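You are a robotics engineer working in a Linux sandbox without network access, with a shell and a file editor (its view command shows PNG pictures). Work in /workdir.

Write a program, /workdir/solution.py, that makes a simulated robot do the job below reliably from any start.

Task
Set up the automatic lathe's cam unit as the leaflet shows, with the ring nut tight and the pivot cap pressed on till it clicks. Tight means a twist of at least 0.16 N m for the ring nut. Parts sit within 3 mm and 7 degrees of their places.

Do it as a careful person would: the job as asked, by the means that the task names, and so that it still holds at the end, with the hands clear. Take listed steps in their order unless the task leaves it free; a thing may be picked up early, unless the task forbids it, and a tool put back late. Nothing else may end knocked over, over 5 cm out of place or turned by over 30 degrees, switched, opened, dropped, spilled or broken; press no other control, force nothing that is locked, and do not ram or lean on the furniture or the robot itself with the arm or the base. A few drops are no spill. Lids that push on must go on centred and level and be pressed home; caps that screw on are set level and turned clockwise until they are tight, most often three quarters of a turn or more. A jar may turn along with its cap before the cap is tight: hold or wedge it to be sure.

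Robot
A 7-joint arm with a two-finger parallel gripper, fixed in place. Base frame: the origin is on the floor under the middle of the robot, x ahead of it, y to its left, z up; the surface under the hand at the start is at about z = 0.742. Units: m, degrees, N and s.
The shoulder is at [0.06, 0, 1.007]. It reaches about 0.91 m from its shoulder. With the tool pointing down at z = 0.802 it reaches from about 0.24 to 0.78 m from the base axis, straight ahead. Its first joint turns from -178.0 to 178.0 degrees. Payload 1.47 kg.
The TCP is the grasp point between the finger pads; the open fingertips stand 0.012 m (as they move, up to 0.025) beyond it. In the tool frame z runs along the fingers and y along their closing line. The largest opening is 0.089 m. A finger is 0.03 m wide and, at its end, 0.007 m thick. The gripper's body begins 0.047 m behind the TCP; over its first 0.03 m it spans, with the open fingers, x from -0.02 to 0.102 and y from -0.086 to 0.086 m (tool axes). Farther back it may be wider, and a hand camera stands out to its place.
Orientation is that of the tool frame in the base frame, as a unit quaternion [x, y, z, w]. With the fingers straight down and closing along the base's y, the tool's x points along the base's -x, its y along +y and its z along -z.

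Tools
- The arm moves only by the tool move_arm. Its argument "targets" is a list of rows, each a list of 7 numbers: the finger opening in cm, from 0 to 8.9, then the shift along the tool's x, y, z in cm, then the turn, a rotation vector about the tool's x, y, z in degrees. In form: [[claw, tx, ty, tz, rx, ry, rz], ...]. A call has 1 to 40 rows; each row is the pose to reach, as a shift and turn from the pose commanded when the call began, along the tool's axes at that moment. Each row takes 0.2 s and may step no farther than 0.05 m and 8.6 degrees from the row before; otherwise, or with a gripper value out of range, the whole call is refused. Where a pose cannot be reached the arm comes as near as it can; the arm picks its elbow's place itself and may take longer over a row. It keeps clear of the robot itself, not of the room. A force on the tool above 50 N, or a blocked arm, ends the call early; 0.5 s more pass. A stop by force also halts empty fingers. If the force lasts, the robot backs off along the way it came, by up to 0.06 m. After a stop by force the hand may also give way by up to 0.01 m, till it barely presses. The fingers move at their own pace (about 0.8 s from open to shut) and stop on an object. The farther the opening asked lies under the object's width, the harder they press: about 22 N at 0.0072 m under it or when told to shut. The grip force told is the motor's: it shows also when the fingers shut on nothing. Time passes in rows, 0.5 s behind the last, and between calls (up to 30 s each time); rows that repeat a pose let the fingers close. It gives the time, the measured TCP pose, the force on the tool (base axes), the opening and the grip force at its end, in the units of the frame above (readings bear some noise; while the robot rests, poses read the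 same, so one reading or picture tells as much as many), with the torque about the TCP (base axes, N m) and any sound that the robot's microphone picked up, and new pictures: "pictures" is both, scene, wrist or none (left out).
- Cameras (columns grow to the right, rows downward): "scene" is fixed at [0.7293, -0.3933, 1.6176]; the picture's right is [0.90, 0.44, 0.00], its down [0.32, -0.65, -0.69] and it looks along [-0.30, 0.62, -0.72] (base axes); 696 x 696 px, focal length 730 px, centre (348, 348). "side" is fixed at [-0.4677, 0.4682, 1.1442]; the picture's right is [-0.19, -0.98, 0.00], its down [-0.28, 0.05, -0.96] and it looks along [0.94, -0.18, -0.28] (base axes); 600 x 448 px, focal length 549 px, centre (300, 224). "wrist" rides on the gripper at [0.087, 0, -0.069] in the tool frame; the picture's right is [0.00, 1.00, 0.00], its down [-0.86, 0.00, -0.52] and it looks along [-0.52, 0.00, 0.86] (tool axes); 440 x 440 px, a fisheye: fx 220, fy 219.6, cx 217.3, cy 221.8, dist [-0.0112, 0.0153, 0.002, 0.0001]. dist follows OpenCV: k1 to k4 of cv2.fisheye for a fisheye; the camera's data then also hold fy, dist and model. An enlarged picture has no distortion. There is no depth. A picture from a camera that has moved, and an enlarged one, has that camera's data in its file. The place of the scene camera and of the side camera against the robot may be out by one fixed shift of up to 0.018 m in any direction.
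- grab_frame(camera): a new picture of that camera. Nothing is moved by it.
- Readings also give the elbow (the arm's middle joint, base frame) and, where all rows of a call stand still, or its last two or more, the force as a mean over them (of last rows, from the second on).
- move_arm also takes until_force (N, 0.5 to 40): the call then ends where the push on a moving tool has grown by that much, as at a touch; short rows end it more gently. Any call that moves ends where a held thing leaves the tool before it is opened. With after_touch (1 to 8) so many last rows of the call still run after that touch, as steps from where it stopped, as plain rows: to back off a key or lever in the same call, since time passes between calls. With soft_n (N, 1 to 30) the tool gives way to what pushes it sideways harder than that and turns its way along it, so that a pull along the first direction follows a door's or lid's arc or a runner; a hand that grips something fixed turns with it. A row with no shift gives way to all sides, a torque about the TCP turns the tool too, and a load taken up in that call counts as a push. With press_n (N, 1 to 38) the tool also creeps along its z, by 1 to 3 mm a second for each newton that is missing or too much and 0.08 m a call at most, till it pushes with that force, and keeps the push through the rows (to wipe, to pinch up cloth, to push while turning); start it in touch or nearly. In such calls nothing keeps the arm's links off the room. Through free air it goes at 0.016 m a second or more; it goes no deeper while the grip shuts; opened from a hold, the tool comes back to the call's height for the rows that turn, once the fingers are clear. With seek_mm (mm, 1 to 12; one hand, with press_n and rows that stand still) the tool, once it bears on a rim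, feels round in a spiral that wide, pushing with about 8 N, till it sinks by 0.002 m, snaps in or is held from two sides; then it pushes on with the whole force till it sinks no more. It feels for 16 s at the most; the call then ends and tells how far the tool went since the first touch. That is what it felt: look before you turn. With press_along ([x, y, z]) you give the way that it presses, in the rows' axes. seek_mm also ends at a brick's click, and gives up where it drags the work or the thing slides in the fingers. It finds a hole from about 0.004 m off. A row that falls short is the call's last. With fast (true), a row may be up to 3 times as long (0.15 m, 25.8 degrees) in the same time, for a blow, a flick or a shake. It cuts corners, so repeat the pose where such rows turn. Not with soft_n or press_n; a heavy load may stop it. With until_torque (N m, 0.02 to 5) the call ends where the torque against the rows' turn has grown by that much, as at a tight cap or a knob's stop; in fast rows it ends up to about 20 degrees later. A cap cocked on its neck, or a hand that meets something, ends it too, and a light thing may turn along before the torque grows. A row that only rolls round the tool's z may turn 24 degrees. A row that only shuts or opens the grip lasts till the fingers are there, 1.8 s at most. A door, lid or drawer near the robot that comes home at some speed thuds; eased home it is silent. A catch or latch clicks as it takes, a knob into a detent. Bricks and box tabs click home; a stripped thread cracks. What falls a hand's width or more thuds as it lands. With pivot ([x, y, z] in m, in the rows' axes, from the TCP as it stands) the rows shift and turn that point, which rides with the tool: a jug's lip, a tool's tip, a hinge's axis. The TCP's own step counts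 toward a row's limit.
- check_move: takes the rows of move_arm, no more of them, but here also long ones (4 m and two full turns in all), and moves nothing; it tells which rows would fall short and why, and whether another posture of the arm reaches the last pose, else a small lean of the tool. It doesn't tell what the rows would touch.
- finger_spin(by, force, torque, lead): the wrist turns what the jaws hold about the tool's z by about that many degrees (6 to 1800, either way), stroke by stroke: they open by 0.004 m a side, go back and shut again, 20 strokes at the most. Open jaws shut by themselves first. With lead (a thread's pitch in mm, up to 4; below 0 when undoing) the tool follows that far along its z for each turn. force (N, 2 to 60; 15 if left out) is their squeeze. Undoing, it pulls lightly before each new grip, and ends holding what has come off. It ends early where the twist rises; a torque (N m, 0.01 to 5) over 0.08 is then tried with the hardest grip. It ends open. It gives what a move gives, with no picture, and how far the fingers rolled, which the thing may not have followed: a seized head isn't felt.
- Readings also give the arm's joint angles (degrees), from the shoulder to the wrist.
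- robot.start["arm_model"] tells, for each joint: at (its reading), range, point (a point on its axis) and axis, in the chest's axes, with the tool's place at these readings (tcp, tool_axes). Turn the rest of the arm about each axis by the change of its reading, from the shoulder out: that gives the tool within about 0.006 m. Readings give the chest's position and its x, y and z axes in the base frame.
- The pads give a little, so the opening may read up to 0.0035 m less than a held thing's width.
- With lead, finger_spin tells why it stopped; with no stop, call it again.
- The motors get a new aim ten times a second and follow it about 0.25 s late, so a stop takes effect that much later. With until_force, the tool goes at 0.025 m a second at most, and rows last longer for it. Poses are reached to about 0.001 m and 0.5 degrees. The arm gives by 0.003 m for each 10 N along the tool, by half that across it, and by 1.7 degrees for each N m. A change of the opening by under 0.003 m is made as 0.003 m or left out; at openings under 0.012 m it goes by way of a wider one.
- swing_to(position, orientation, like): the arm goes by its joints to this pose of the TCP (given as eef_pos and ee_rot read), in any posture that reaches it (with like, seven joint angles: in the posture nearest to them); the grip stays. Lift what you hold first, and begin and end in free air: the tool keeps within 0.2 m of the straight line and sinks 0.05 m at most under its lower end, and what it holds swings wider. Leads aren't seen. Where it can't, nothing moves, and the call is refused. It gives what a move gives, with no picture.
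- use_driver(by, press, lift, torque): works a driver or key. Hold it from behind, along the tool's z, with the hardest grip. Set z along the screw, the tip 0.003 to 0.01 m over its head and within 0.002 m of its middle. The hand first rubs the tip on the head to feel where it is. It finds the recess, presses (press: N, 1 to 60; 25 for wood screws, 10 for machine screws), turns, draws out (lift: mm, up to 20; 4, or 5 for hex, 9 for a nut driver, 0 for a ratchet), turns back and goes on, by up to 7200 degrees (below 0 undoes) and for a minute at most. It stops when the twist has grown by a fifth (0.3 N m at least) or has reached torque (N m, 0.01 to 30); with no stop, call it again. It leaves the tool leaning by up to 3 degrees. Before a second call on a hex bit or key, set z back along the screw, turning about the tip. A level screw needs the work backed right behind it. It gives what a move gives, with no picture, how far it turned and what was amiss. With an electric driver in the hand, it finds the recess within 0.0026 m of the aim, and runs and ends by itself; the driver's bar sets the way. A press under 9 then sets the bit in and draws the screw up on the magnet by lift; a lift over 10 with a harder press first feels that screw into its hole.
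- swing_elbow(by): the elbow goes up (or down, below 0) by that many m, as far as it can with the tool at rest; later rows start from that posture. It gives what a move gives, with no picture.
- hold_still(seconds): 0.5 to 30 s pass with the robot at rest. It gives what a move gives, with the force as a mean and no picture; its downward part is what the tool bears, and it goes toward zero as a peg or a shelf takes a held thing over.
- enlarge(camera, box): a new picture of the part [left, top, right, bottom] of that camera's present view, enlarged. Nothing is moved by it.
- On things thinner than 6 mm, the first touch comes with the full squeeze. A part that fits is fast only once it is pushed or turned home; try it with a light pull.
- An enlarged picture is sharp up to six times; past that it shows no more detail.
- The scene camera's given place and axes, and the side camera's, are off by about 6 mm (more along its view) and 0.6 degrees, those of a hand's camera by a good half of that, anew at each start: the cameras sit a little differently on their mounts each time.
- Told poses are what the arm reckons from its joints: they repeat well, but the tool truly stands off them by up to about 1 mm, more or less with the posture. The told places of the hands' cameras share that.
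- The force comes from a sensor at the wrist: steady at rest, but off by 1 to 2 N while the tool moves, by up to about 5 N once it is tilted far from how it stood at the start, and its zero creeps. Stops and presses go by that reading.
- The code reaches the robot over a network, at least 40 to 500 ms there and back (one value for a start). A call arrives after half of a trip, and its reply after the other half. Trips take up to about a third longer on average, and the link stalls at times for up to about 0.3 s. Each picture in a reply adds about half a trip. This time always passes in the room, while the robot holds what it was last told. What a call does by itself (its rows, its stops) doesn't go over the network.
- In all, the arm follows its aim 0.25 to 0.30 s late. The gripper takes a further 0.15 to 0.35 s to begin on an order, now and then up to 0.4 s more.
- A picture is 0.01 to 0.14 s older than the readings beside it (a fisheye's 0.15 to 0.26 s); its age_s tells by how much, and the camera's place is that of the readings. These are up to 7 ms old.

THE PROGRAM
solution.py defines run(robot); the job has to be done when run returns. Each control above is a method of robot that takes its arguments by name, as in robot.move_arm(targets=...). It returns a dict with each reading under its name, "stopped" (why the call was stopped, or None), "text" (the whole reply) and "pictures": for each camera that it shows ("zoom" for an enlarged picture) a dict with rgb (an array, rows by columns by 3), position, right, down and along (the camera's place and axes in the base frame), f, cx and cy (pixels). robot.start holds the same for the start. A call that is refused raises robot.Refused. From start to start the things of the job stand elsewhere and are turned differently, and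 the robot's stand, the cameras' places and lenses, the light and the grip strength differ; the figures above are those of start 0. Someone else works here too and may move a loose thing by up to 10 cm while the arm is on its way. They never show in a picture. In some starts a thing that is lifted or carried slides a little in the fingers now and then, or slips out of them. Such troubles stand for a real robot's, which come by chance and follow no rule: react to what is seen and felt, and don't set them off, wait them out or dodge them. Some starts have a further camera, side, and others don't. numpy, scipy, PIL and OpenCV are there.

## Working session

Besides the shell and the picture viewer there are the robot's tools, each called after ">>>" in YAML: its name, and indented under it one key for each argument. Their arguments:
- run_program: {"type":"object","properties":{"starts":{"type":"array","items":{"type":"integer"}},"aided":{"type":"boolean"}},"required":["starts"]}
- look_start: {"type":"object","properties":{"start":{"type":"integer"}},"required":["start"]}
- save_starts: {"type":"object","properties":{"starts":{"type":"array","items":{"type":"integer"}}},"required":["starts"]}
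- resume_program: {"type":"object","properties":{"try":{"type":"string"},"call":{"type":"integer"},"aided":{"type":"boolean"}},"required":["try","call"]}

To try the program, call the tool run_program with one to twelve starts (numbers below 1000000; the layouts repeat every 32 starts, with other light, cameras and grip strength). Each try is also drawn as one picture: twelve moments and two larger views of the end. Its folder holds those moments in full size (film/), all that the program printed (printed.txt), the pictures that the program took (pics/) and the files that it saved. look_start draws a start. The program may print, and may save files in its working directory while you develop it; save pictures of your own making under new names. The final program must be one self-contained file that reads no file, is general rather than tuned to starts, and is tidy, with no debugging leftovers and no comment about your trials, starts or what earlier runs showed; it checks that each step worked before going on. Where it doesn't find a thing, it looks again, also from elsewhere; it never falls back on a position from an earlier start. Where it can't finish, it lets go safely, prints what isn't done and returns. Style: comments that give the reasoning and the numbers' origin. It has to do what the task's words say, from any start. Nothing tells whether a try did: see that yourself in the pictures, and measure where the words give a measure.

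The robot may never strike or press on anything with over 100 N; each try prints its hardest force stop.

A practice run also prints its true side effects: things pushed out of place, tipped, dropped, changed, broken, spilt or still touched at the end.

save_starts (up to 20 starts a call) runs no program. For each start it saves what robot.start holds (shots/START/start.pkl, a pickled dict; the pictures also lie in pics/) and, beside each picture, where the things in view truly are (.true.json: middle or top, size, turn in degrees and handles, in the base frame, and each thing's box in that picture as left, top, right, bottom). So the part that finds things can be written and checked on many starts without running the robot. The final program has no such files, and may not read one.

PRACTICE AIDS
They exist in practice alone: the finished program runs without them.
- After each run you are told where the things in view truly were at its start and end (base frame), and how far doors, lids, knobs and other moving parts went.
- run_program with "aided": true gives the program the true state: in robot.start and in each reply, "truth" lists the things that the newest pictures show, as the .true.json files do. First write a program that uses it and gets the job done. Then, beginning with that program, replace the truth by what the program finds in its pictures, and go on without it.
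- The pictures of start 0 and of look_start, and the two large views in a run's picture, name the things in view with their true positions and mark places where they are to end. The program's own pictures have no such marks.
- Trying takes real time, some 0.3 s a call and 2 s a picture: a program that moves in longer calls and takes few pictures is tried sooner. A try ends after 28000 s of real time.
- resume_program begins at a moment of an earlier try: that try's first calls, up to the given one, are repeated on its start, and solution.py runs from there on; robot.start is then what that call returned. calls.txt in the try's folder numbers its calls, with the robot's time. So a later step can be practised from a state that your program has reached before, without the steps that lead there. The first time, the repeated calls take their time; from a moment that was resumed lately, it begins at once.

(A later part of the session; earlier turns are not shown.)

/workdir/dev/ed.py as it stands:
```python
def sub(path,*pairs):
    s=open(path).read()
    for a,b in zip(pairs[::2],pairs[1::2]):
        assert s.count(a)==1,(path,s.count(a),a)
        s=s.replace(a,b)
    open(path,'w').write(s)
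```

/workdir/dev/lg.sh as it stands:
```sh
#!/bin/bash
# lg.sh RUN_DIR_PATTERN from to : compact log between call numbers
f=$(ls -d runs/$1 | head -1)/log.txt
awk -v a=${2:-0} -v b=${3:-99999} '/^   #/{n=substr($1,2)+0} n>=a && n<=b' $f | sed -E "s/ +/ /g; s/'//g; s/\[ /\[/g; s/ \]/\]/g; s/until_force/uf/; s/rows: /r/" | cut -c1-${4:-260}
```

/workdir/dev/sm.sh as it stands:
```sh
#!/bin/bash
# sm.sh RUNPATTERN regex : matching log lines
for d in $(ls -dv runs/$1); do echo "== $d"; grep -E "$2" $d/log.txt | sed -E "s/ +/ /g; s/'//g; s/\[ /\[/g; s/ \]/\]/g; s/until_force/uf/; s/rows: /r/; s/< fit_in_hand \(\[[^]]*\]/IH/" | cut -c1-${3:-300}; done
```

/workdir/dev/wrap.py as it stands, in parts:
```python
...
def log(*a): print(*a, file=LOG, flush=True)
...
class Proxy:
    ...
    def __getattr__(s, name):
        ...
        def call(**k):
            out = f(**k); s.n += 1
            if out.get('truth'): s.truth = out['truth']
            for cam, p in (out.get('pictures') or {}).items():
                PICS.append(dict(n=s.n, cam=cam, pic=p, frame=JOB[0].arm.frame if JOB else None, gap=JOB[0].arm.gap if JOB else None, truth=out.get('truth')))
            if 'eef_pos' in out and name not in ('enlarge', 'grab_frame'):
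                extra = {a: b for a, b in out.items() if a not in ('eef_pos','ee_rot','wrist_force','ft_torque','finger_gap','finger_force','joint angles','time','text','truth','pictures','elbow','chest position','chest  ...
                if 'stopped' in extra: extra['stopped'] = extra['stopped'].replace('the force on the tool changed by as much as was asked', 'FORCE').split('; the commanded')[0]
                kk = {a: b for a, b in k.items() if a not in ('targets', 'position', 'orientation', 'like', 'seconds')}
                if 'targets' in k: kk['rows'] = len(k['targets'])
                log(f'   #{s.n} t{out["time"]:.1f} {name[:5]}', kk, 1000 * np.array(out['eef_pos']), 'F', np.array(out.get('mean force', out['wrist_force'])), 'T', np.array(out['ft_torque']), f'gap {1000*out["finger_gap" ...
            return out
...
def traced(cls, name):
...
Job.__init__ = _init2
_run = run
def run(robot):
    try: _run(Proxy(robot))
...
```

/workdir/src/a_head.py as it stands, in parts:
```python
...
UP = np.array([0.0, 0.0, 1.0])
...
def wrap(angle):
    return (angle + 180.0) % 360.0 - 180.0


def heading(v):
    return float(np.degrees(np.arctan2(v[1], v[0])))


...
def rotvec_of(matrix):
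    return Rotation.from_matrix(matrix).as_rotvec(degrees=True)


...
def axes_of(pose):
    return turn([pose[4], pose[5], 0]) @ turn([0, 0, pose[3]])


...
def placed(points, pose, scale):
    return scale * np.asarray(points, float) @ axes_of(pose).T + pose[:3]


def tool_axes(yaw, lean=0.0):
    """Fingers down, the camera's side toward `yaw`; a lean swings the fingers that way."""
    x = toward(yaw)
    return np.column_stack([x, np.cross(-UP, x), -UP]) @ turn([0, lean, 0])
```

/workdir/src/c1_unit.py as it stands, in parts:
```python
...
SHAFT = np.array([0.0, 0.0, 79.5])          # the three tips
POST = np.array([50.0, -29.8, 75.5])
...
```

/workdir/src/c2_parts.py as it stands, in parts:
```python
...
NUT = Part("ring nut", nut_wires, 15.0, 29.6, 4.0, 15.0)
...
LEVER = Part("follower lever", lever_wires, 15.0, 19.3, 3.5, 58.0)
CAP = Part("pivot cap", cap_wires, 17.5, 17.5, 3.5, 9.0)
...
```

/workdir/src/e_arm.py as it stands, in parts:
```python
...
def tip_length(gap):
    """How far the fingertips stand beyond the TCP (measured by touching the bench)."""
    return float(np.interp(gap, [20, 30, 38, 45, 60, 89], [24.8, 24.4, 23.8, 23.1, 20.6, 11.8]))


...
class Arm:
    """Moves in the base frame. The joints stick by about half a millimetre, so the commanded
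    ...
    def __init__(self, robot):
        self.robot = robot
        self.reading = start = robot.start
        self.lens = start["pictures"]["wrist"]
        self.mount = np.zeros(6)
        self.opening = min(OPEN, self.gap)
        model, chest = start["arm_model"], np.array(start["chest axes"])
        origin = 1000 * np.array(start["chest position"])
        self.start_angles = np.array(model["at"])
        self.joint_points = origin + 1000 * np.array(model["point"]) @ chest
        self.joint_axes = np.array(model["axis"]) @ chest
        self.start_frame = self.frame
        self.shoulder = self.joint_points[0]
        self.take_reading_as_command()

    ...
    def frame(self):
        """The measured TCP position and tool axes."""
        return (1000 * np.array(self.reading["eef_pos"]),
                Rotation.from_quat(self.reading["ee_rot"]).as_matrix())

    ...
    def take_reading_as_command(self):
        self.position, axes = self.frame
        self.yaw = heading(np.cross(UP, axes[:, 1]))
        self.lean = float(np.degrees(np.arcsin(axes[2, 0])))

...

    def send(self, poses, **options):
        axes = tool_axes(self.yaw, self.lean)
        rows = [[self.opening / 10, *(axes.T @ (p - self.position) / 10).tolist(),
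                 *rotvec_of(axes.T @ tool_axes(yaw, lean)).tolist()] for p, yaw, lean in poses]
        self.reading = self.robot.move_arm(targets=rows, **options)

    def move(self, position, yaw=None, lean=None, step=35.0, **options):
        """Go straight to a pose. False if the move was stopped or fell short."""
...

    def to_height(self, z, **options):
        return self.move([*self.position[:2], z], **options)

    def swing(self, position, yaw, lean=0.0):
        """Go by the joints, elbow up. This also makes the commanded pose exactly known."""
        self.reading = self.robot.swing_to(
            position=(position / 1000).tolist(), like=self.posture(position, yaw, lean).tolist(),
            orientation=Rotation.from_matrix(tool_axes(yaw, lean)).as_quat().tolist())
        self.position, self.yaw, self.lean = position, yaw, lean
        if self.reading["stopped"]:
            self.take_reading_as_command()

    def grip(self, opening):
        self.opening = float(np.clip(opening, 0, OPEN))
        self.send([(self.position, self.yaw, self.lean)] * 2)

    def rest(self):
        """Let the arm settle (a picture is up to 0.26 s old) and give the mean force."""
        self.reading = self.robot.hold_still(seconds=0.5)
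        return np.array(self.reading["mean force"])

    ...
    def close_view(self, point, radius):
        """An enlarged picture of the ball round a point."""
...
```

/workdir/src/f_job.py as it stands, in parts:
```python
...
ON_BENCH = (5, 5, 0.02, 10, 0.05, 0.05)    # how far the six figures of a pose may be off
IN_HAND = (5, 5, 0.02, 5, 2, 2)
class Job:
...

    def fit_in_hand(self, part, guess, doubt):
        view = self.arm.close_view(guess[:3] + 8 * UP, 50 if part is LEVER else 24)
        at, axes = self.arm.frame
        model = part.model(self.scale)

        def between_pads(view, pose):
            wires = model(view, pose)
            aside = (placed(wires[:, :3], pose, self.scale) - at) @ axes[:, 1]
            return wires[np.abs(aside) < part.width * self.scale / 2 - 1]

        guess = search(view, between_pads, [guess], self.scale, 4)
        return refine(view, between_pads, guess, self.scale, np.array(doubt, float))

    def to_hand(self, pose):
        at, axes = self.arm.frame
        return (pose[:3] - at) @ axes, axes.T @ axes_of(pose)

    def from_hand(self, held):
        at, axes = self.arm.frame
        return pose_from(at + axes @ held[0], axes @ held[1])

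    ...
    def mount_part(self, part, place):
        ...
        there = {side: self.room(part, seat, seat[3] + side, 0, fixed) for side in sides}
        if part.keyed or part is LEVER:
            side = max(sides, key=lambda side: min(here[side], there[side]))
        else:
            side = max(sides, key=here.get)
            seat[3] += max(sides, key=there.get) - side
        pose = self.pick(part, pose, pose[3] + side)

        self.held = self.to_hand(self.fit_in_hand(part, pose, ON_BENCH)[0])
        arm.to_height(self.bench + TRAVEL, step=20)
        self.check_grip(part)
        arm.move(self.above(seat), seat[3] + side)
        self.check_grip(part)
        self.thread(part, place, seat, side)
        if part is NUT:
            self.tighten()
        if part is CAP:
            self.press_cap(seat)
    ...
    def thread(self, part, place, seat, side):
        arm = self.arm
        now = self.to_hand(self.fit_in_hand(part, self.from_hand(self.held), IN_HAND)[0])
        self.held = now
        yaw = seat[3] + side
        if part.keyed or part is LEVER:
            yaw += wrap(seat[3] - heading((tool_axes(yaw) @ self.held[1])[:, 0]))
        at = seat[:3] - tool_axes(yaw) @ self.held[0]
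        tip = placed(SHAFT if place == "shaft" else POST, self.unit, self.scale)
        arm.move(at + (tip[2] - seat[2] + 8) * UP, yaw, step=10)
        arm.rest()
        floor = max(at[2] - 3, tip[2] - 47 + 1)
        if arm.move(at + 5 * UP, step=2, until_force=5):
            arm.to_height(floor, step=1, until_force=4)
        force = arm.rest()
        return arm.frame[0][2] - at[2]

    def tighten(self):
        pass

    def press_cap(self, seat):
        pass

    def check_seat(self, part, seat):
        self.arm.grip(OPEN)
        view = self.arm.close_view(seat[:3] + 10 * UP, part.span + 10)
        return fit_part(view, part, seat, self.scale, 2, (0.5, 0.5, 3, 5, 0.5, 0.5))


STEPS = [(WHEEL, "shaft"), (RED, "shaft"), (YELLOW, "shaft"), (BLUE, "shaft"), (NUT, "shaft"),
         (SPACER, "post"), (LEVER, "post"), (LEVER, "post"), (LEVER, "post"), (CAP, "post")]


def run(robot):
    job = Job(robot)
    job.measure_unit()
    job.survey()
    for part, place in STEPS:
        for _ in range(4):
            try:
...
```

>>> run_program:
  starts: [4]
  aided: true

```text
start 4: the program ran to its end; ended at 724 s after 401 calls; force stops 0; side effects: none; picture: runs/010_start4/film.png
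truly, at the start (base frame, m): worm wheel middle [0.554, 0.424, 0.744], turned -75.0 degrees; red plate cam middle [0.236, 0.557, 0.744], turned -134.0 degrees; yellow plate cam middle [0.391, 0.54, 0.744], turned 5.0 degrees; blue plate cam middle [0.285, 0.337, 0.744], turned -141.0 degrees; lever spacer middle [0.31, 0.445, 0.744], turned -66.0 degrees; follower lever middle [0.413, 0.193, 0.744], turned 121.0 degrees; follower lever middle [0.562, 0.118, 0.744], turned -95.0 degrees; follower lever middle [0.595, 0.273, 0.744], turned 38.0 degrees; ring nut middle [0.589, 0.356, 0.744], turned -17.0 degrees; pivot cap middle [0.224, 0.385, 0.745], turned -162.0 degrees
truly, at the end (base frame, m): worm wheel middle [0.455, 0.399, 0.763], turned -47.0 degrees; red plate cam middle [0.453, 0.407, 0.779], turned -48.0 degrees; yellow plate cam middle [0.46, 0.403, 0.794], turned -47.0 degrees; blue plate cam middle [0.456, 0.401, 0.81], turned -47.0 degrees; lever spacer middle [0.467, 0.342, 0.763], turned 167.0 degrees; follower lever middle [0.462, 0.347, 0.81], turned -47.0 degrees; follower lever middle [0.462, 0.347, 0.794], turned -47.0 degrees; follower lever middle [0.462, 0.347, 0.779], turned -47.0 degrees; ring nut middle [0.455, 0.399, 0.825], turned -9.0 degrees; pivot cap middle [0.467, 0.342, 0.828], turned 173.0 degrees; leaflet middle [0.657, 0.611, 0.869], turned -54.0 degrees
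yellow cam: it has been moved
```

```bash
cd /workdir && dev/sm.sh '010*' 'fit_in_hand|< thread|finge|press_n|^!|< check_seat|sound|^:' 500
```

```text
== runs/010_start4
IH 0.73) hand ([0.08 0.2 34.59] R[-110.27 0.15 -0.29]) pic14
IH 0.74) hand ([-0.06 0.18 34.48] R[-110.1 0.05 0.24]) pic15
< thread 0.18 
< check_seat ([454.66 399.93 754.37 408.89 -0. 0.27] 0.42) pic16
IH 1.00) hand ([0.59 0.18 31.5] R[-149.8 -0.08 -0.06]) pic20
IH 1.00) hand ([0.02 -0.01 31.7] R[-149.8 -0. 0.29]) pic21
< thread -0.10 
< check_seat ([454.66 400.21 770.5 672.94 0.32 0.02] 0.66) pic22
! pick Retry(it has been moved)
! mount_part Retry(it has been moved)
IH 1.00) hand ([-0.24 0.3 31.4] R[-89.52 0.16 0.03]) pic36
IH 1.00) hand ([-0.54 0.14 31.6] R[-89.51 0.05 0.27]) pic37
< thread 27.06 
< check_seat ([454.92 400.42 786.09 695.91 0.35 -0.17] 0.71) pic38
IH 1.00) hand ([0.08 0.21 31.29] R[-139.83 -0.08 0.05]) pic42
IH 1.00) hand ([-0.86 0.4 32.18] R[-139.94 -0.01 0.81]) pic43
< thread -1.06 
< check_seat ([454.76 400.16 800.85 673.09 -0.54 -0.03] 0.81) pic44
IH 1.00) hand ([-0.79 0.04 28.28] R[-50.11 0. 0.05]) pic48
IH 0.98) hand ([-0.8 0.42 28.58] R[-61.95 0.16 0.82]) pic49
< thread 14.40 
 #230 t373.3 finge {by: 1800, force: 15, torque: 0.25, lead: 1.5} [454.4 399.8 856.2] F [-0.08 0.22 -0.29] T [-0.04 -0.04 -0.02] gap 44.8/0 q3,7 -44,176 {fingers rolled: 1090.0, strokes: 7}
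: 7
 #231 t435.3 finge {by: 1800, force: 15, torque: 0.25, lead: 1.5} [454.2 399.6 853.5] F [-0.01 -0.13 -0.24] T [0. -0.01 -0.03] gap 44.8/0 q3,7 -46,176 {fingers rolled: 900.0, strokes: 6}
: 6
 #232 t482.5 finge {by: 1800, force: 15, torque: 0.25, lead: 1.5} [454.4 400.4 850.9] F [-0.28 -0.03 -0.32] T [-0.02 -0.07 -0.03] gap 44.8/0 q3,7 -14,111 {stopped: the twist at the wrist rose to the torque asked for, fingers rolled: 480.0, strokes: 5}
: 5
< check_seat ([454.55 399.9 816.95 383.92 -0.93 -0.1] 0.82) pic50
IH 0.93) hand ([-0.49 0.3 30.66] R[-36.94 -0.09 0.01]) pic54
IH 0.63) hand ([-0.83 -0.05 30.76] R[-36.54 0.34 1.13]) pic55
< thread -0.09 
< check_seat ([467.78 341.04 755.98 613.65 -0.79 0.3] 0.63) pic56
IH 0.71) hand ([0.3 0.08 28.58] R[-0.14 0.14 -0.11]) pic60
IH 0.78) hand ([0.5 0.09 28.29] R[0.06 0.49 -0.29]) pic61
< thread 0.20 
< check_seat ([466.89 342.63 770.28 312.97 0.51 -0.11] 0.69) pic62
IH 0.80) hand ([-0.01 0.01 28.27] R[-0.05 -0.22 0.13]) pic67
IH 0.81) hand ([-0.45 0.29 28.37] R[0.11 0.58 0.31]) pic68
< thread -0.01 
< check_seat ([468.23 340.89 787.92 312.87 0.6 -0.22] 0.69) pic69
IH 0.75) hand ([0.45 0.38 28.67] R[-0.03 0.09 -0.11]) pic73
IH 0.77) hand ([0.76 -0.24 28.67] R[0.25 0.46 0.11]) pic74
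< thread -0.24 
< check_seat ([466.49 342.06 800.9 312.91 -0.28 0.74] 0.75) pic75
IH 1.00) hand ([0.39 0.04 28.08] R[-34.61 0.06 0.12]) pic79
IH 1.00) hand ([0. -0.05 28.47] R[-33.95 0.2 0.22]) pic80
< thread 0.62 
 #395 t716.0 move_ {press_n: 38, r10} [468.4 343.6 842.1] F [-10.76 -9.12 29.51] T [-0.2 0.27 -0.04] gap 17.9/18 q3,7 4,-2 
< check_seat ([467.53 341.99 818.18 383.4 0.14 -0.08] 0.99) pic81
```

```bash
cd /workdir && dev/lg.sh '010*' 101 112 200; echo; grep -n -B6 'thread 27' runs/010_start4/log.txt | sed -E 's/ +/ /g'; dev/lg.sh '010*' 226 229; dev/lg.sh '010*' 390 401
```

```text
 #101 t140.7 swing {} [454.4 400.1 911.2] F [0. -0.1 -0.5] T [0.01 0.02 -0.02] gap 88.8/0 q3,7 2,-57 
 #102 t143.3 move_ {r6} [392.5 534.4 890.9] F [0.2 0. -0.6] T [-0.01 0.04 -0.01] gap 88.8/0 q3,7 -1,-0 
 #103 t144.4 hold_ {} [392.4 534.5 891.] F [0.11 -0.14 -0.52] T [0.02 0. -0.02] gap 88.8/0 q3,7 -1,-0 
< look look[yellow cam [390. 534.], ring nut [592. 353.]] 
 #105 t145.7 hold_ {} [392.5 534.5 891.] F [0.08 -0.17 -0.52] T [0.02 0.02 -0.01] gap 88.8/0 q3,7 -1,-0 
< fit_on_bench ([390.95 534.74 735.51 364.58 0.02 -0.02] 1.00) pic24
> pick yellow cam [390.95 534.74 735.51 364.58 0.02 -0.02] 454.58
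 #107 t148.3 move_ {r5} [390.5 535.2 889.8] F [0.1 -0.4 -0.6] T [0.05 0.02 -0.01] gap 45.1/0 q3,7 6,-34 
 #108 t150.3 move_ {r7} [391.2 534.8 797.1] F [0.1 -0.2 -0.4] T [0.03 0.02 -0.01] gap 45.1/0 q3,7 4,-34 
 #109 t151.4 hold_ {} [391.1 534.7 797.3] F [0.06 -0.1 -0.48] T [0.01 0.03 -0.01] gap 45.1/0 q3,7 4,-34 
< fit_on_bench ([393.38 537.19 735.51 698.58 0.02 -0.02] 0.00) pic25
! pick Retry(it has been moved)
! mount_part Retry(it has been moved)
 #111 t153.0 move_ {r2} [391.1 534.7 797.3] F [0.08 -0.12 -0.46] T [0.01 0. -0.02] gap 39.2/0 q3,7 4,-34 
 #112 t154.1 hold_ {} [391.1 534.8 797.3] F [0.06 -0.1 -0.44] T [0.02 0.03 -0.02] gap 39.2/0 q3,7 4,-34 

183- #163 t222.2 hold_ {} [454.8 400.8 890.3] F [ 0.23 -0.16 -1.41] T [ 0.02 0.02 -0.01] gap 31.2/28 q3,7 -18,-3 
184-< fit_in_hand ([454.47 400.39 858.7 -46.44 -0.04 0.27] 1.00) hand ([-0.54 0.14 31.6 ] R[-89.51 0.05 0.27]) pic37
185- #165 t223.3 move_ {'rows': 2} [455.3 401.4 872.1] F [ 0.2 0.2 -1.1] T [-0.03 0.02 -0.01] gap 31.2/27 q3,7 -17,-3 
186- #166 t224.4 hold_ {} [455.3 401.2 872.1] F [ 0.27 -0.06 -1.39] T [ 0. 0.04 -0.01] gap 31.2/28 q3,7 -17,-3 
187- #167 t228.3 move_ {'until_force': 5, 'rows': 20} [455. 400.7 845.2] F [ 0.2 0. -1.5] T [-0.01 0.03 -0.01] gap 31.2/27 q3,7 -16,-3 {'stopped': 'stopped in row 17: FORCE', 'stopped in row 17': "the force on the tool changed by as much as was asked; the commanded pose now lies on the row's line, as far along as the tool got"}
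188- #168 t229.4 hold_ {} [455.1 400.7 845.2] F [-0.25 -0.55 -1.36] T [-0.03 0.07 -0.02] gap 31.2/28 q3,7 -16,-3 
189:< thread 27.06 
 #226 t302.9 move_ {r3} [455.3 401.6 868.8] F [0.3 0. -1.1] T [-0.02 0.03 -0.03] gap 29.6/28 q3,7 -5,1 
 #227 t304.1 hold_ {} [455.4 401.6 868.6] F [0.16 0.03 -0.96] T [-0.02 0.02 -0.02] gap 29.6/27 q3,7 -5,1 
 #228 t306.2 move_ {uf: 5, r10} [455.1 401.4 859.9] F [0.2 0.2 -0.8] T [-0.04 0.02 -0.02] gap 29.6/27 q3,7 -5,1 {stopped: stopped in row 8: FORCE, stopped in row 8: "the force on the tool changed by as much as was asked; the commanded pose now lies on the rows
 #229 t307.2 hold_ {} [455.3 401.4 860.2] F [0.15 0.07 -0.95] T [-0.04 0.04 -0.02] gap 29.6/27 q3,7 -5,1 
< thread 14.40 
 #390 t707.2 move_ {r3} [466.7 341.5 864.8] F [-0.6 -0.2 -0.5] T [-0.02 -0.1 -0.04] gap 17.9/19 q3,7 3,-2 
 #391 t708.2 hold_ {} [466.7 341.4 865.1] F [-0.45 -0.23 -0.53] T [-0.02 -0.08 -0.04] gap 17.9/19 q3,7 3,-2 
 #392 t710.5 move_ {uf: 5, r8} [467. 342.1 850.6] F [-0.3 -0.2 -0.5] T [0. -0.04 -0.04] gap 17.9/19 q3,7 3,-2 
 #393 t712.4 move_ {uf: 4, r8} [466.8 341.8 846.3] F [-0.7 -0.6 -0.2] T [0.05 -0.12 -0.04] gap 17.9/19 q3,7 3,-2 {stopped: stopped in row 6: FORCE, stopped in row 6: "the force on the tool changed by as much as was asked; the commanded pose now lies on the row
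 #394 t713.4 hold_ {} [466.9 341.9 846.3] F [-0.59 -0.52 -0.34] T [0.06 -0.07 -0.04] gap 17.9/20 q3,7 3,-2 
< thread 0.62 
 #395 t716.0 move_ {press_n: 38, r10} [468.4 343.6 842.1] F [-10.76 -9.12 29.51] T [-0.2 0.27 -0.04] gap 17.9/18 q3,7 4,-2 
 #396 t718.3 move_ {r2} [468.4 343.4 842.5] F [-0.49 -0.22 -0.35] T [-0.01 -0.08 -0.04] gap 25.9/0 q3,7 4,-2 
 #397 t719.4 hold_ {} [468.4 343.4 842.6] F [-0.46 -0.19 -0.49] T [-0.02 -0.07 -0.04] gap 25.9/0 q3,7 4,-2 
 #398 t721.0 move_ {r4} [467. 342.3 867.7] F [-0.3 -0.1 -0.6] T [-0.02 -0.07 -0.05] gap 25.9/0 q3,7 4,-2 
> check_seat pivot cap [467.16 342.32 817.21 382.92 0. 0.]
 #399 t723.1 move_ {r2} [467. 342.2 867.4] F [-0.46 -0.24 -0.56] T [-0.03 -0.06 -0.05] gap 88.8/0 q3,7 4,-2 
 #400 t724.2 hold_ {} [467. 342.2 867.4] F [-0.48 -0.25 -0.54] T [0.01 -0.11 -0.05] gap 88.8/0 q3,7 4,-2 
< check_seat ([467.53 341.99 818.18 383.4 0.14 -0.08] 0.99) pic81
< mount_part None 
UNIT [454.66 400.5 751.17 312.92 0. 0.] 1.0223863019407253
```

```bash
cd /workdir && tail -8 runs/010_start4/calls.txt; cat > solution.py <<'E'
import numpy as np
np.set_printoptions(precision=2,suppress=True)
def show(tag,r):
    skip=('time','eef','ee_rot','wrist_f','mean','ft_','finger_','joint','elbow','chest')
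    print(tag,r['time'],1000*np.array(r['eef_pos']),r['ee_rot'],r['wrist_force'],r['ft_torque'],r['finger_gap'],r['finger_force'],[l for l in r['text'].split('\n') if l and not l.startswith(skip)])
def run(robot):
    print(list(robot.start))
    show('s',robot.start)
    show('press',robot.move_arm(targets=[[0,0,0,0,0,0,0]]*20,press_n=38))
    show('hold',robot.hold_still(seconds=1))
    show('up1',robot.move_arm(targets=[[0,0,0,-.1,0,0,0]]))
    show('open',robot.move_arm(targets=[[2.6,0,0,0,0,0,0]]*2))
    show('up1',robot.move_arm(targets=[[2.6,0,0,-.1,0,0,0]]))
    show('up10',robot.move_arm(targets=[[2.6,0,0,-1,0,0,0]]))
    show('up30',robot.move_arm(targets=[[2.6,0,0,-k,0,0,0] for k in (1,2,3)]))
E
```

```text
394 713.4 s hold_still
395 716.0 s move_arm
396 718.3 s move_arm
397 719.4 s hold_still
398 721.0 s move_arm
399 723.1 s move_arm
400 724.2 s hold_still
401 724.3 s enlarge
```

>>> resume_program:
  try: "010_start4"
  call: 394

```text
start 4: the program ran to its end; ended at 727 s after 7 calls; force stops 1, the hardest at 50 N; side effects: none; picture: runs/011_start4/film.png
truly, at the start (base frame, m): worm wheel middle [0.554, 0.424, 0.744], turned -75.0 degrees; red plate cam middle [0.236, 0.557, 0.744], turned -134.0 degrees; yellow plate cam middle [0.391, 0.54, 0.744], turned 5.0 degrees; blue plate cam middle [0.285, 0.337, 0.744], turned -141.0 degrees; lever spacer middle [0.31, 0.445, 0.744], turned -66.0 degrees; follower lever middle [0.413, 0.193, 0.744], turned 121.0 degrees; follower lever middle [0.562, 0.118, 0.744], turned -95.0 degrees; follower lever middle [0.595, 0.273, 0.744], turned 38.0 degrees; ring nut middle [0.589, 0.356, 0.744], turned -17.0 degrees; pivot cap middle [0.224, 0.385, 0.745], turned -162.0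 degrees
truly, at the end (base frame, m): worm wheel middle [0.455, 0.399, 0.763], turned -47.0 degrees; red plate cam middle [0.453, 0.407, 0.779], turned -48.0 degrees; yellow plate cam middle [0.46, 0.403, 0.794], turned -47.0 degrees; blue plate cam middle [0.456, 0.401, 0.81], turned -47.0 degrees; lever spacer middle [0.467, 0.342, 0.763], turned 167.0 degrees; follower lever middle [0.462, 0.347, 0.81], turned -47.0 degrees; follower lever middle [0.462, 0.347, 0.794], turned -47.0 degrees; follower lever middle [0.462, 0.347, 0.779], turned -47.0 degrees; ring nut middle [0.455, 0.399, 0.825], turned -9.0 degrees; pivot cap middle [0.467, 0.342, 0.828], turned 175.0 degrees; leaflet middle [0.657, 0.611, 0.869], turned -54.0 degrees
['stopped', 'text', 'time', 'eef_pos', 'ee_rot', 'wrist_force', 'mean force', 'ft_torque', 'finger_gap', 'finger_force', 'joint angles', 'elbow', 'chest position', 'chest axes', 'pictures', 'arm_model']
s 713.4 [467.1 341.9 846.2] [0.931, 0.366, 0.001, 0.0] [-0.4, -0.7, -0.4] [0.06, -0.07, -0.04] 0.0179 19.1 []
press 718.9 [468.5 343.6 842.2] [0.931, 0.366, 0.006, -0.003] [-13.1, -10.7, 37.5] [-0.19, 0.31, -0.04] 0.0179 19.2 []
hold 720.4 [468.5 343.7 842.2] [0.931, 0.366, 0.006, -0.003] [-13.3, -10.7, 37.2] [-0.2, 0.27, -0.04] 0.0179 19.1 []
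up1 721.2 [468.5 343.7 842.2] [0.931, 0.366, 0.006, -0.003] [-13.0, -10.7, 37.2] [-0.18, 0.3, -0.04] 0.0179 19.3 []
open 723.5 [468.6 343.5 842.7] [0.93, 0.366, 0.004, -0.003] [-0.5, -0.5, -0.4] [0.04, -0.09, -0.04] 0.0259 0.1 []
up1 724.5 [467.3 343.  833.1] [0.931, 0.366, 0.001, -0.001] [-1.0, -0.6, 1.4] [-0.02, -0.06, -0.05] 0.0259 0.2 ['stops so far: 1, the hardest at 50 N', 'stopped in row 1: the force on the tool passed its limit at 50 N (the readings are from after the stop); the commanded pose is now the measured one']
up10 725.4 [468.2 343.1 842.8] [0.931, 0.366, 0.002, -0.003] [-0.2, -0.4, -0.6] [0.03, -0.05, -0.04] 0.0259 0.2 ['stops so far: 1, the hardest at 50 N']
up30 726.6 [467.4 342.6 872.5] [0.931, 0.366, 0.002, -0.003] [-0.6, -0.3, -0.4] [0.0, -0.11, -0.04] 0.0259 0.1 ['stops so far: 1, the hardest at 50 N']
```

```bash
cd /workdir && cat > dev/raw.py <<'E'
import numpy as np
np.set_printoptions(precision=2,suppress=True)
def show(tag,r):
    skip=('time','eef','ee_rot','wrist_f','mean','ft_','finger_','joint','elbow','chest')
    print(tag,r['time'],1000*np.array(r['eef_pos']),r['wrist_force'],r['ft_torque'],r['finger_gap'],r['finger_force'],[l[:200] for l in r['text'].split('\n') if l and not l.startswith(skip)])
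E
cat dev/raw.py - > solution.py <<'E'
def run(robot):
    show('open',robot.move_arm(targets=[[2.6,0,0,0,0,0,0]]*2))
    show('up',robot.move_arm(targets=[[2.6,0,0,-k,0,0,0] for k in (1,2)]))
    show('shut',robot.move_arm(targets=[[0,0,0,0,0,0,0]]*2))
    for i in range(10):
        show('dn',robot.move_arm(targets=[[0,0,0,.1*k,0,0,0] for k in (1,2)]))
    show('up',robot.move_arm(targets=[[0,0,0,-k,0,0,0] for k in (1,2,3,4)]))
E
```

```text
(no output)
```

>>> resume_program:
  try: "010_start4"
  call: 394

```text
start 4: the program ran to its end; ended at 729 s after 14 calls; force stops 0; side effects: none; picture: runs/012_start4/film.png
truly, at the start (base frame, m): worm wheel middle [0.554, 0.424, 0.744], turned -75.0 degrees; red plate cam middle [0.236, 0.557, 0.744], turned -134.0 degrees; yellow plate cam middle [0.391, 0.54, 0.744], turned 5.0 degrees; blue plate cam middle [0.285, 0.337, 0.744], turned -141.0 degrees; lever spacer middle [0.31, 0.445, 0.744], turned -66.0 degrees; follower lever middle [0.413, 0.193, 0.744], turned 121.0 degrees; follower lever middle [0.562, 0.118, 0.744], turned -95.0 degrees; follower lever middle [0.595, 0.273, 0.744], turned 38.0 degrees; ring nut middle [0.589, 0.356, 0.744], turned -17.0 degrees; pivot cap middle [0.224, 0.385, 0.745], turned -162.0 degrees
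truly, at the end (base frame, m): worm wheel middle [0.455, 0.399, 0.763], turned -47.0 degrees; red plate cam middle [0.453, 0.407, 0.779], turned -48.0 degrees; yellow plate cam middle [0.46, 0.403, 0.794], turned -47.0 degrees; blue plate cam middle [0.456, 0.401, 0.81], turned -47.0 degrees; lever spacer middle [0.467, 0.342, 0.763], turned 167.0 degrees; follower lever middle [0.462, 0.347, 0.81], turned -47.0 degrees; follower lever middle [0.462, 0.347, 0.794], turned -47.0 degrees; follower lever middle [0.462, 0.347, 0.779], turned -47.0 degrees; ring nut middle [0.455, 0.399, 0.825], turned -9.0 degrees; pivot cap middle [0.467, 0.342, 0.827], turned 176.0 degrees; leaflet middle [0.657, 0.611, 0.869], turned -54.0 degrees
open 714.9 [467.1 341.9 846.2] [-0.5, -0.6, -0.3] [0.05, -0.09, -0.04] 0.0259 0.0 []
up 715.9 [466.7 341.8 866.1] [-0.3, -0.4, -0.5] [0.02, -0.06, -0.05] 0.0259 0.0 []
shut 717.7 [466.7 341.9 866.1] [-0.5, -0.4, -0.4] [0.02, -0.09, -0.05] 0.0 21.3 []
dn 718.7 [467.1 341.8 864. ] [-0.3, -0.3, -0.4] [0.0, -0.06, -0.05] 0.0 22.0 []
dn 719.7 [467.  342.1 862.1] [-0.5, -0.4, -0.7] [0.03, -0.09, -0.04] 0.0 22.1 []
dn 720.7 [467.2 342.3 861.6] [-0.5, -0.5, 1.4] [-0.01, -0.04, -0.04] 0.0 21.9 []
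dn 721.7 [467.4 342.3 861.5] [-0.3, -0.8, 4.7] [-0.04, -0.05, -0.04] 0.0 22.1 []
dn 722.7 [467.5 342.4 861.4] [-2.9, -1.4, 8.4] [-0.05, 0.03, -0.04] 0.0 22.4 []
dn 723.7 [467.5 342.4 861.3] [-2.8, -2.0, 11.0] [-0.04, 0.01, -0.04] 0.0 22.6 []
dn 724.7 [467.5 342.5 861.2] [-4.2, -3.2, 14.4] [-0.1, 0.06, -0.04] 0.0 21.9 []
dn 725.7 [467.5 342.7 860.9] [-5.3, -4.4, 18.4] [-0.08, 0.09, -0.05] 0.0 21.2 ['heard: snap']
dn 726.8 [467.2 342.6 860.1] [-6.4, -4.8, 19.5] [-0.15, 0.08, -0.04] 0.0 21.8 []
dn 727.8 [467.2 342.7 860. ] [-8.0, -6.2, 22.9] [-0.16, 0.1, -0.04] 0.0 21.4 []
up 729.2 [467.  341.7 885.8] [-0.4, -0.7, -0.6] [0.05, -0.08, -0.05] 0.0 21.3 []
```

```bash
cd /workdir && python3 - <<'E'
import sys; sys.path.insert(0,'dev')
from ed import sub
sub('src/e_arm.py','''        self.reading = self.robot.move_arm(targets=rows, **options)
''','''        self.call("move_arm", targets=rows, **options)
''','''    def send(self, poses''','''    def call(self, control, **arguments):
        self.reading = getattr(self.robot, control)(**arguments)
        self.heard += [line for line in self.reading["text"].splitlines() if "heard" in line]

    def send(self, poses''','''self.reading = self.robot.swing_to(
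            position''','''self.call(
            "swing_to", position''','self.reading = self.robot.hold_still(seconds=0.5)','self.call("hold_still", seconds=0.5)',
'''        self.mount = np.zeros(6)
''','''        self.mount = np.zeros(6)
        self.heard = []
''','''    def to_height(''','''    def push(self, shift):
        """Shift the command while the tool bears on something, and give the force."""
        self.send([(self.position + shift, self.yaw, self.lean)])
        if self.reading["stopped"]:
            self.take_reading_as_command()
        else:
            self.position = self.position + shift
        return np.array(self.reading["wrist_force"])

    def to_height(''')
sub('src/f_job.py','''    def fit_in_hand(self, part, guess, doubt):
        view = self.arm.close_view(guess[:3] + 8 * UP, 50 if part is LEVER else 24)
''','''    def fit_in_hand(self, part, doubt):
        view = self.arm.close_view(self.from_hand(self.held)[:3] + 8 * UP, 50 if part is LEVER else 24)
        guess = self.from_hand(self.held)
''','''        self.held = self.to_hand(self.fit_in_hand(part, pose, ON_BENCH)[0])
''','''        self.held = self.to_hand(pose)
        self.held = self.to_hand(self.fit_in_hand(part, ON_BENCH)[0])
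''','self.fit_in_hand(part, self.from_hand(self.held), IN_HAND)','self.fit_in_hand(part, IN_HAND)',
'''    def tighten(self):
        pass

    def press_cap(self, seat):
        pass
''','''    def tighten(self):
        arm = self.arm
        for _ in range(6):
            arm.call("finger_spin", by=720, force=15, torque=0.25, lead=1.5)
            if arm.reading["stopped"]:
                break
        arm.take_reading_as_command()

    def press_cap(self, seat):
        arm = self.arm
        arm.grip(CAP.width * self.scale + 8)
        top = seat[:3] + (CAP.height * self.scale + tip_length(0)) * UP
        arm.to_height(top[2] + 8, step=10)
        arm.grip(0)
        arm.move(top + 2 * UP, step=3)
        zero, force = arm.rest(), np.zeros(3)
        for _ in range(25):
            force = arm.push(np.array([*0.2 * force[:2], -2])) - zero
            if force[2] > 42 or any("snap" in sound for sound in arm.heard):
                break
        arm.move(top + 8 * UP, step=5)
''')
sub('dev/wrap.py',"not a.startswith('joints')","not a.startswith(('joints', 'stopped in'))",'''_run = run
''','''_move = Arm.move
def _move2(self, position, *a, **k):
    ok = _move(self, position, *a, **k); log('     err', self.frame[0] - position, rotvec_of(tool_axes(self.yaw, self.lean).T @ self.frame[1]), ok); return ok
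Arm.move = _move2
_run = run
''')
E
cat > dev/exp2.py <<'E'

def _thread(self, part, place, seat, side):
    arm = self.arm
    self.held = self.to_hand(self.fit_in_hand(part, IN_HAND)[0])
    yaw = seat[3] + side
    if part.keyed or part is LEVER:
        yaw += wrap(seat[3] - heading((tool_axes(yaw) @ self.held[1])[:, 0]))
    at = seat[:3] - tool_axes(yaw) @ self.held[0]
    tip = placed(SHAFT if place == "shaft" else POST, self.unit, self.scale)
    arm.move(at + (tip[2] - seat[2] + 12) * UP, yaw, step=10)
    arm.move(at + (tip[2] - seat[2] + 3) * UP, yaw, step=2, until_force=5)
    arm.rest(); e = arm.frame[0] - arm.position; e[2] = 0
    at0 = at.copy(); at = at - e
    for k, off in enumerate([(0, 0), (0, 0), (.7, 0), (-.7, 0), (0, .7), (0, -.7), (1, 1), (-1, -1), (1, -1), (-1, 1)]):
        off = np.array([*off, 0]); goal = at + off + (11.5 if part is NUT else 5) * UP
        if k: arm.move([*goal[:2], arm.position[2] + 3], step=2)
        if arm.move(goal, step=2, until_force=5): break
        log('BLOCK', part.name, k, (self.from_hand(self.held)[:3] - placed([*(SHAFT if place == 'shaft' else POST)[:2], 0], self.unit, self.scale)) @ axes_of(self.unit) / self.scale)
    zero = arm.rest(); R = axes_of(self.unit); res = []
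    def off(): return (self.from_hand(self.held)[:3] - seat[:3]) @ R
    o0 = off()
    if part is not NUT:
      for ax in (0, 1):
        r = []
        for sg in (1, -1):
            f = arm.push(sg * 3 * R[:, ax]); f = arm.rest(); r.append((off()[ax], ((f - zero) @ R)[ax])); arm.push(-sg * 3 * R[:, ax])
        res += [(r[0][0] + r[1][0]) / 2, r[0][0] - r[1][0], r[1][1] - r[0][1]]
      log('PROBE', part.name[:6], side, 'centre', np.array(res[0::3]), 'play', np.array(res[1::3]), 'F', np.array(res[2::3]).round(), 'was', o0[:2], 'e', (e @ R)[:2], 'held', self.held[0][:2])
    arm.to_height(max(at[2] - 3, tip[2] - 47 + 1), step=1, until_force=4)
    arm.rest()
    return arm.frame[0][2] - at[2]
Job.thread = _thread; traced(Job, 'thread')
E
cat src/*.py dev/wrap.py dev/exp2.py > solution.py
```

```text
(no output)
```

>>> run_program:
  starts: [5,9,10,0]
  aided: true

```text
start 5: the program ran to its end; ended at 860 s after 529 calls; force stops 0; side effects: none; picture: runs/013_start5/film.png
truly, at the start (base frame, m): worm wheel middle [0.455, 0.501, 0.752], turned -102.0 degrees; red plate cam middle [0.334, 0.595, 0.751], turned 28.0 degrees; yellow plate cam middle [0.157, 0.44, 0.751], turned 151.0 degrees; blue plate cam middle [0.359, 0.292, 0.751], turned -94.0 degrees; lever spacer middle [0.389, 0.11, 0.752], turned 151.0 degrees; follower lever middle [0.52, 0.071, 0.751], turned 48.0 degrees; follower lever middle [0.467, 0.19, 0.751], turned 177.0 degrees; follower lever middle [0.627, 0.197, 0.751], turned 139.0 degrees; ring nut middle [0.184, 0.651, 0.751], turned 125.0 degrees; pivot cap middle [0.314, 0.389, 0.753], turned -113.0 degrees
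truly, at the end (base frame, m): worm wheel middle [0.421, 0.409, 0.772], turned -50.0 degrees; red plate cam middle [0.419, 0.417, 0.789], turned -50.0 degrees; yellow plate cam middle [0.426, 0.412, 0.805], turned -49.0 degrees; blue plate cam middle [0.422, 0.41, 0.821], turned -49.0 degrees; lever spacer middle [0.432, 0.347, 0.772], turned 67.0 degrees; follower lever middle [0.426, 0.353, 0.805], turned -49.0 degrees; follower lever middle [0.426, 0.353, 0.789], turned -50.0 degrees; follower lever middle [0.426, 0.353, 0.821], turned -50.0 degrees; ring nut middle [0.421, 0.409, 0.837], turned -89.0 degrees; pivot cap middle [0.432, 0.347, 0.839], turned -144.0 degrees; leaflet middle [0.616, 0.607, 0.88], turned -46.0 degrees
pivot cap: it has been moved

start 9: the program ran to its end; ended at 958 s after 503 calls; force stops 0; side effects: none; picture: runs/013_start9/film.png
truly, at the start (base frame, m): worm wheel middle [0.219, 0.5, 0.741], turned -108.0 degrees; red plate cam middle [0.144, 0.44, 0.74], turned 155.0 degrees; yellow plate cam middle [0.346, 0.565, 0.74], turned -115.0 degrees; blue plate cam middle [0.47, 0.506, 0.74], turned -169.0 degrees; lever spacer middle [0.64, 0.356, 0.741], turned 48.0 degrees; follower lever middle [0.344, 0.363, 0.74], turned 110.0 degrees; follower lever middle [0.575, 0.146, 0.74], turned -65.0 degrees; follower lever middle [0.734, 0.131, 0.74], turned -73.0 degrees; ring nut middle [0.442, 0.203, 0.74], turned 53.0 degrees; pivot cap middle [0.247, 0.307, 0.741], turned 159.0 degrees
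truly, at the end (base frame, m): worm wheel middle [0.468, 0.357, 0.759], turned -51.0 degrees; red plate cam middle [0.466, 0.365, 0.775], turned -50.0 degrees; yellow plate cam middle [0.473, 0.36, 0.79], turned -51.0 degrees; blue plate cam middle [0.469, 0.359, 0.804], turned -50.0 degrees; lever spacer middle [0.477, 0.3, 0.759], turned -11.0 degrees; follower lever middle [0.472, 0.306, 0.775], turned -50.0 degrees; follower lever middle [0.472, 0.306, 0.79], turned -50.0 degrees; follower lever middle [0.472, 0.306, 0.804], turned -50.0 degrees; ring nut middle [0.468, 0.357, 0.82], turned -16.0 degrees; pivot cap middle [0.477, 0.3, 0.821], turned 137.0 degrees; leaflet middle [0.679, 0.524, 0.857], turned -46.0 degrees

start 10: the program ran to its end; ended at 828 s after 505 calls; force stops 0; side effects: none; picture: runs/013_start10/film.png
truly, at the start (base frame, m): worm wheel middle [0.231, 0.587, 0.74], turned -51.0 degrees; red plate cam middle [0.356, 0.285, 0.739], turned 125.0 degrees; yellow plate cam middle [0.343, 0.472, 0.739], turned -49.0 degrees; blue plate cam middle [0.322, 0.186, 0.739], turned 103.0 degrees; lever spacer middle [0.458, 0.092, 0.74], turned 91.0 degrees; follower lever middle [0.619, 0.064, 0.739], turned -127.0 degrees; follower lever middle [0.627, 0.263, 0.739], turned 135.0 degrees; follower lever middle [0.43, 0.16, 0.739], turned 38.0 degrees; ring nut middle [0.156, 0.361, 0.739], turned -74.0 degrees; pivot cap middle [0.351, 0.37, 0.741], turned 33.0 degrees
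truly, at the end (base frame, m): worm wheel middle [0.46, 0.345, 0.759], turned -50.0 degrees; red plate cam middle [0.458, 0.353, 0.775], turned -49.0 degrees; yellow plate cam middle [0.465, 0.348, 0.79], turned -49.0 degrees; blue plate cam middle [0.46, 0.346, 0.806], turned -49.0 degrees; lever spacer middle [0.47, 0.286, 0.759], turned 9.0 degrees; follower lever middle [0.465, 0.292, 0.79], turned -50.0 degrees; follower lever middle [0.465, 0.292, 0.806], turned -49.0 degrees; follower lever middle [0.465, 0.292, 0.775], turned -49.0 degrees; ring nut middle [0.46, 0.344, 0.821], turned -119.0 degrees; pivot cap middle [0.47, 0.286, 0.823], turned -56.0 degrees; leaflet middle [0.62, 0.535, 0.874], turned -55.0 degrees

start 0: the program ran to its end; ended at 1045 s after 649 calls; force stops 0; side effects: none; picture: runs/013_start0/film.png
truly, at the start (base frame, m): worm wheel middle [0.551, 0.414, 0.75], turned 55.0 degrees; red plate cam middle [0.262, 0.526, 0.749], turned 115.0 degrees; yellow plate cam middle [0.368, 0.655, 0.749], turned -22.0 degrees; blue plate cam middle [0.331, 0.276, 0.749], turned 8.0 degrees; lever spacer middle [0.259, 0.257, 0.75], turned -43.0 degrees; follower lever middle [0.411, 0.207, 0.749], turned 77.0 degrees; follower lever middle [0.593, 0.123, 0.749], turned 12.0 degrees; follower lever middle [0.784, 0.131, 0.749], turned -10.0 degrees; ring nut middle [0.644, 0.189, 0.749], turned -42.0 degrees; pivot cap middle [0.49, 0.193, 0.75], turned 155.0 degrees
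truly, at the end (base frame, m): worm wheel middle [0.539, 0.298, 0.769], turned -41.0 degrees; red plate cam middle [0.536, 0.306, 0.784], turned -41.0 degrees; yellow plate cam middle [0.543, 0.302, 0.799], turned -41.0 degrees; blue plate cam middle [0.539, 0.3, 0.814], turned -41.0 degrees; lever spacer middle [0.557, 0.242, 0.769], turned -158.0 degrees; follower lever middle [0.551, 0.248, 0.799], turned -41.0 degrees; follower lever middle [0.551, 0.247, 0.784], turned -41.0 degrees; follower lever middle [0.551, 0.247, 0.814], turned -41.0 degrees; ring nut middle [0.644, 0.189, 0.749], turned -42.0 degrees; pivot cap middle [0.557, 0.242, 0.831], turned 173.0 degrees; leaflet middle [0.703, 0.507, 0.873], turned -34.0 degrees
ring nut: the fingers met something
ring nut: the fingers met something
ring nut: the fingers met something
ring nut: the fingers met something
```

```bash
cd /workdir && dev/sm.sh '013*' 'PROBE|BLOCK|^! mount|heard|leave|slip' 200
```

```text
== runs/013_start0
PROBE worm w 330 centre [-0.31 -0.57] play [0.51 0.57] F [6. 11.] was [-0.12 -0.36] e [0.1 -0.08] held [-0.52 0.05]
PROBE red ca 10 centre [0.44 -0.3] play [0.31 0.33] F [7. 11.] was [0.35 -0.27] e [-0.14 -0.17] held [0.4 -0.21]
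PROBE yellow 90 centre [-0.16 -0.55] play [0.41 0.27] F [6. 12.] was [-0.06 -0.34] e [0.32 0.04] held [0.19 -0.13]
PROBE blue c 60 centre [-0.07 -0.48] play [0.37 0.15] F [7. 10.] was [-0.22 -0.28] e [-0.27 -0.03] held [-0.32 -0.17]
! mount_part Retry(the fingers met something)
! mount_part Retry(the fingers met something)
! mount_part Retry(the fingers met something)
! mount_part Retry(the fingers met something)
PROBE lever 20 centre [-0.02 0.01] play [0.5 0.45] F [7. 9.] was [0.21 -0.02] e [-0.87 -0.22] held [-0.52 -0.21]
PROBE follow 0 centre [-0.07 -0.42] play [0.38 0.25] F [6. 10.] was [0.08 -0.11] e [0.36 0.6] held [0.39 -0.01]
PROBE follow 0 centre [-0.22 -0.33] play [0.61 0.4] F [7. 9.] was [-0.42 -0.2] e [0.57 0.28] held [-0.51 -0.04]
PROBE follow 0 centre [-0.43 -0.24] play [0.52 0.21] F [7. 10.] was [-0.22 -0.12] e [-0.07 0.02] held [-0.57 -0.04]
PROBE pivot 30 centre [-0.01 -0.66] play [0.7 0.64] F [7. 10.] was [-0.02 -0.29] e [-0.04 -0.19] held [-0.51 0.26]
 #642 t1034.6 move_ {r1} [556.8 242.2 863.7] F [-2. -1. 18.2] T [0. -0.06 -0.02] gap 0.0/16 q3,7 8,0 {heard: snap}
== runs/013_start5
PROBE worm w 130 centre [0.33 -0.17] play [0.51 0.5] F [7. 10.] was [0.22 -0.14] e [-0.16 0.32] held [-0.36 0.14]
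PROBE red ca 90 centre [-0.34 -0.23] play [0.44 0.17] F [7. 10.] was [-0.29 0.13] e [0.13 0.16] held [0.32 0.01]
PROBE yellow 10 centre [-0.71 -0.16] play [0.41 0.48] F [6. 13.] was [-0.49 0.05] e [0.52 0.4] held [0.25 0.49]
PROBE blue c 90 centre [-0.2 -0.18] play [0.68 0.5] F [7. 11.] was [0.03 -0.21] e [-0.14 -0.04] held [-0.23 -0.16]
BLOCK ring nut 0 [-0.17 0.07 79.05]
BLOCK ring nut 1 [0.1 0.09 78.96]
BLOCK ring nut 2 [0.16 0.16 79.52]
PROBE lever 200 centre [-0.64 0.42] play [0.58 0.49] F [8. 10.] was [-0.43 0.32] e [0.25 -0.24] held [0.26 0.47]
PROBE follow 180 centre [0.64 0.71] play [0.13 0.59] F [6. 10.] was [0.51 0.37] e [0.1 0.39] held [-0.51 0.01]
PROBE follow 0 centre [-0.44 0.09] play [0.41 0.69] F [6. 10.] was [-0.36 0.03] e [0.22 0.33] held [0.74 0.54]
PROBE follow 180 centre [0.47 0.53] play [0.19 0.26] F [6. 10.] was [0.29 0.55] e [0.18 0.48] held [-0.6 -0.03]
! mount_part Retry(it has been moved)
PROBE pivot 330 centre [0.24 -0.42] play [0.51 0.48] F [7. 10.] was [0.25 -0.33] e [-0.48 -0.26] held [-0.67 0.43]
 #522 t851.6 move_ {r1} [431.4 345.9 872.] F [-3.3 -3. 26.6] T [-0.14 0.09 -0.01] gap 0.0/22 q3,7 4,3 {heard: snap}
== runs/013_start9
PROBE worm w 140 centre [-0.39 -0.18] play [0.43 0.39] F [6. 10.] was [-0.11 -0.13] e [0.06 0.38] held [-0.35 -0.03]
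PROBE red ca 10 centre [0.42 0.04] play [0.34 0.54] F [7. 10.] was [0.47 0.18] e [0.05 -0.22] held [-0.22 -0.43]
PROBE yellow 140 centre [-0.64 0.8] play [0.29 0.42] F [7. 12.] was [-0.5 0.71] e [-0.03 0.27] held [0.05 0.33]
PROBE blue c 130 centre [-0.17 0.25] play [0.53 0.55] F [6. 10.] was [-0.16 0.38] e [0.39 -0.15] held [0.48 0.09]
BLOCK ring nut 0 [0.03 0.31 76.92]
PROBE lever 170 centre [1.2 -0.12] play [0.68 0.4] F [8. 8.] was [1.03 -0.16] e [-0.07 -0.17] held [0.3 -0.35]
PROBE follow 0 centre [0.89 -0.12] play [0.36 -0.03] F [9. 9.] was [0.78 -0.11] e [0.33 -0.1] held [0.59 -0.21]
PROBE follow 0 centre [0.73 -0.21] play [0.54 0.25] F [7. 10.] was [0.61 -0.1] e [0.25 0.4] held [-0.01 -0.1]
PROBE follow 0 centre [1.01 -0.27] play [0.74 0.03] F [8. 11.] was [0.79 -0.05] e [0.15 0.12] held [0.74 -0.04]
PROBE pivot 10 centre [0.02 0.03] play [0.65 0.64] F [6. 10.] was [0.01 -0.26] e [0.09 0.12] held [-0.6 -0.12]
 #496 t947.2 move_ {r1} [477.8 300.7 854.] F [-4.1 -2.5 20.1] T [-0.04 0.17 0.] gap 0.0/22 q3,7 -1,-5 {heard: snap}
== runs/013_start10
PROBE worm w 110 centre [0.16 -0.44] play [0.46 0.24] F [6. 11.] was [0.09 -0.09] e [-0.18 0.13] held [-0.06 0.58]
PROBE red ca 330 centre [-0.02 -0.42] play [0.39 0.49] F [6. 11.] was [0.15 -0.34] e [-0.17 0.28] held [-0.32 -0.15]
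PROBE yellow 100 centre [-0. -0.65] play [0.45 0.59] F [7. 11.] was [0.16 -0.4] e [-0.01 0.01] held [-0.56 0.19]
PROBE blue c 10 centre [-0.14 -0.21] play [0.54 0.33] F [6. 10.] was [-0.03 0.07] e [0.13 -0.06] held [0.69 -0.31]
PROBE lever 200 centre [-0.04 -0.44] play [0.65 0.32] F [8. 9.] was [0.11 0.11] e [-0.14 -0.03] held [-0.04 -0.09]
PROBE follow 0 centre [-0.18 -0.62] play [0.38 0.32] F [7. 10.] was [-0.11 -0.28] e [-0.13 0.16] held [0.18 0.12]
PROBE follow 0 centre [-0.11 -0.51] play [0.36 0.57] F [7. 9.] was [-0.11 -0.33] e [0.06 -0.01] held [0.71 0.06]
PROBE follow 0 centre [-0.38 -0.47] play [0.38 0.34] F [7. 9.] was [-0.18 -0.12] e [0.28 -0.09] held [0.71 0.08]
PROBE pivot 80 centre [-0.05 0.07] play [0.8 0.68] F [8. 10.] was [-0.36 -0.46] e [0.47 0.22] held [0.69 0.33]
 #498 t819.3 move_ {r1} [470.2 285.4 856.2] F [-3.4 -3.6 20.6] T [-0.03 0.1 -0.05] gap 0.0/21 q3,7 6,6 {heard: snap}
```

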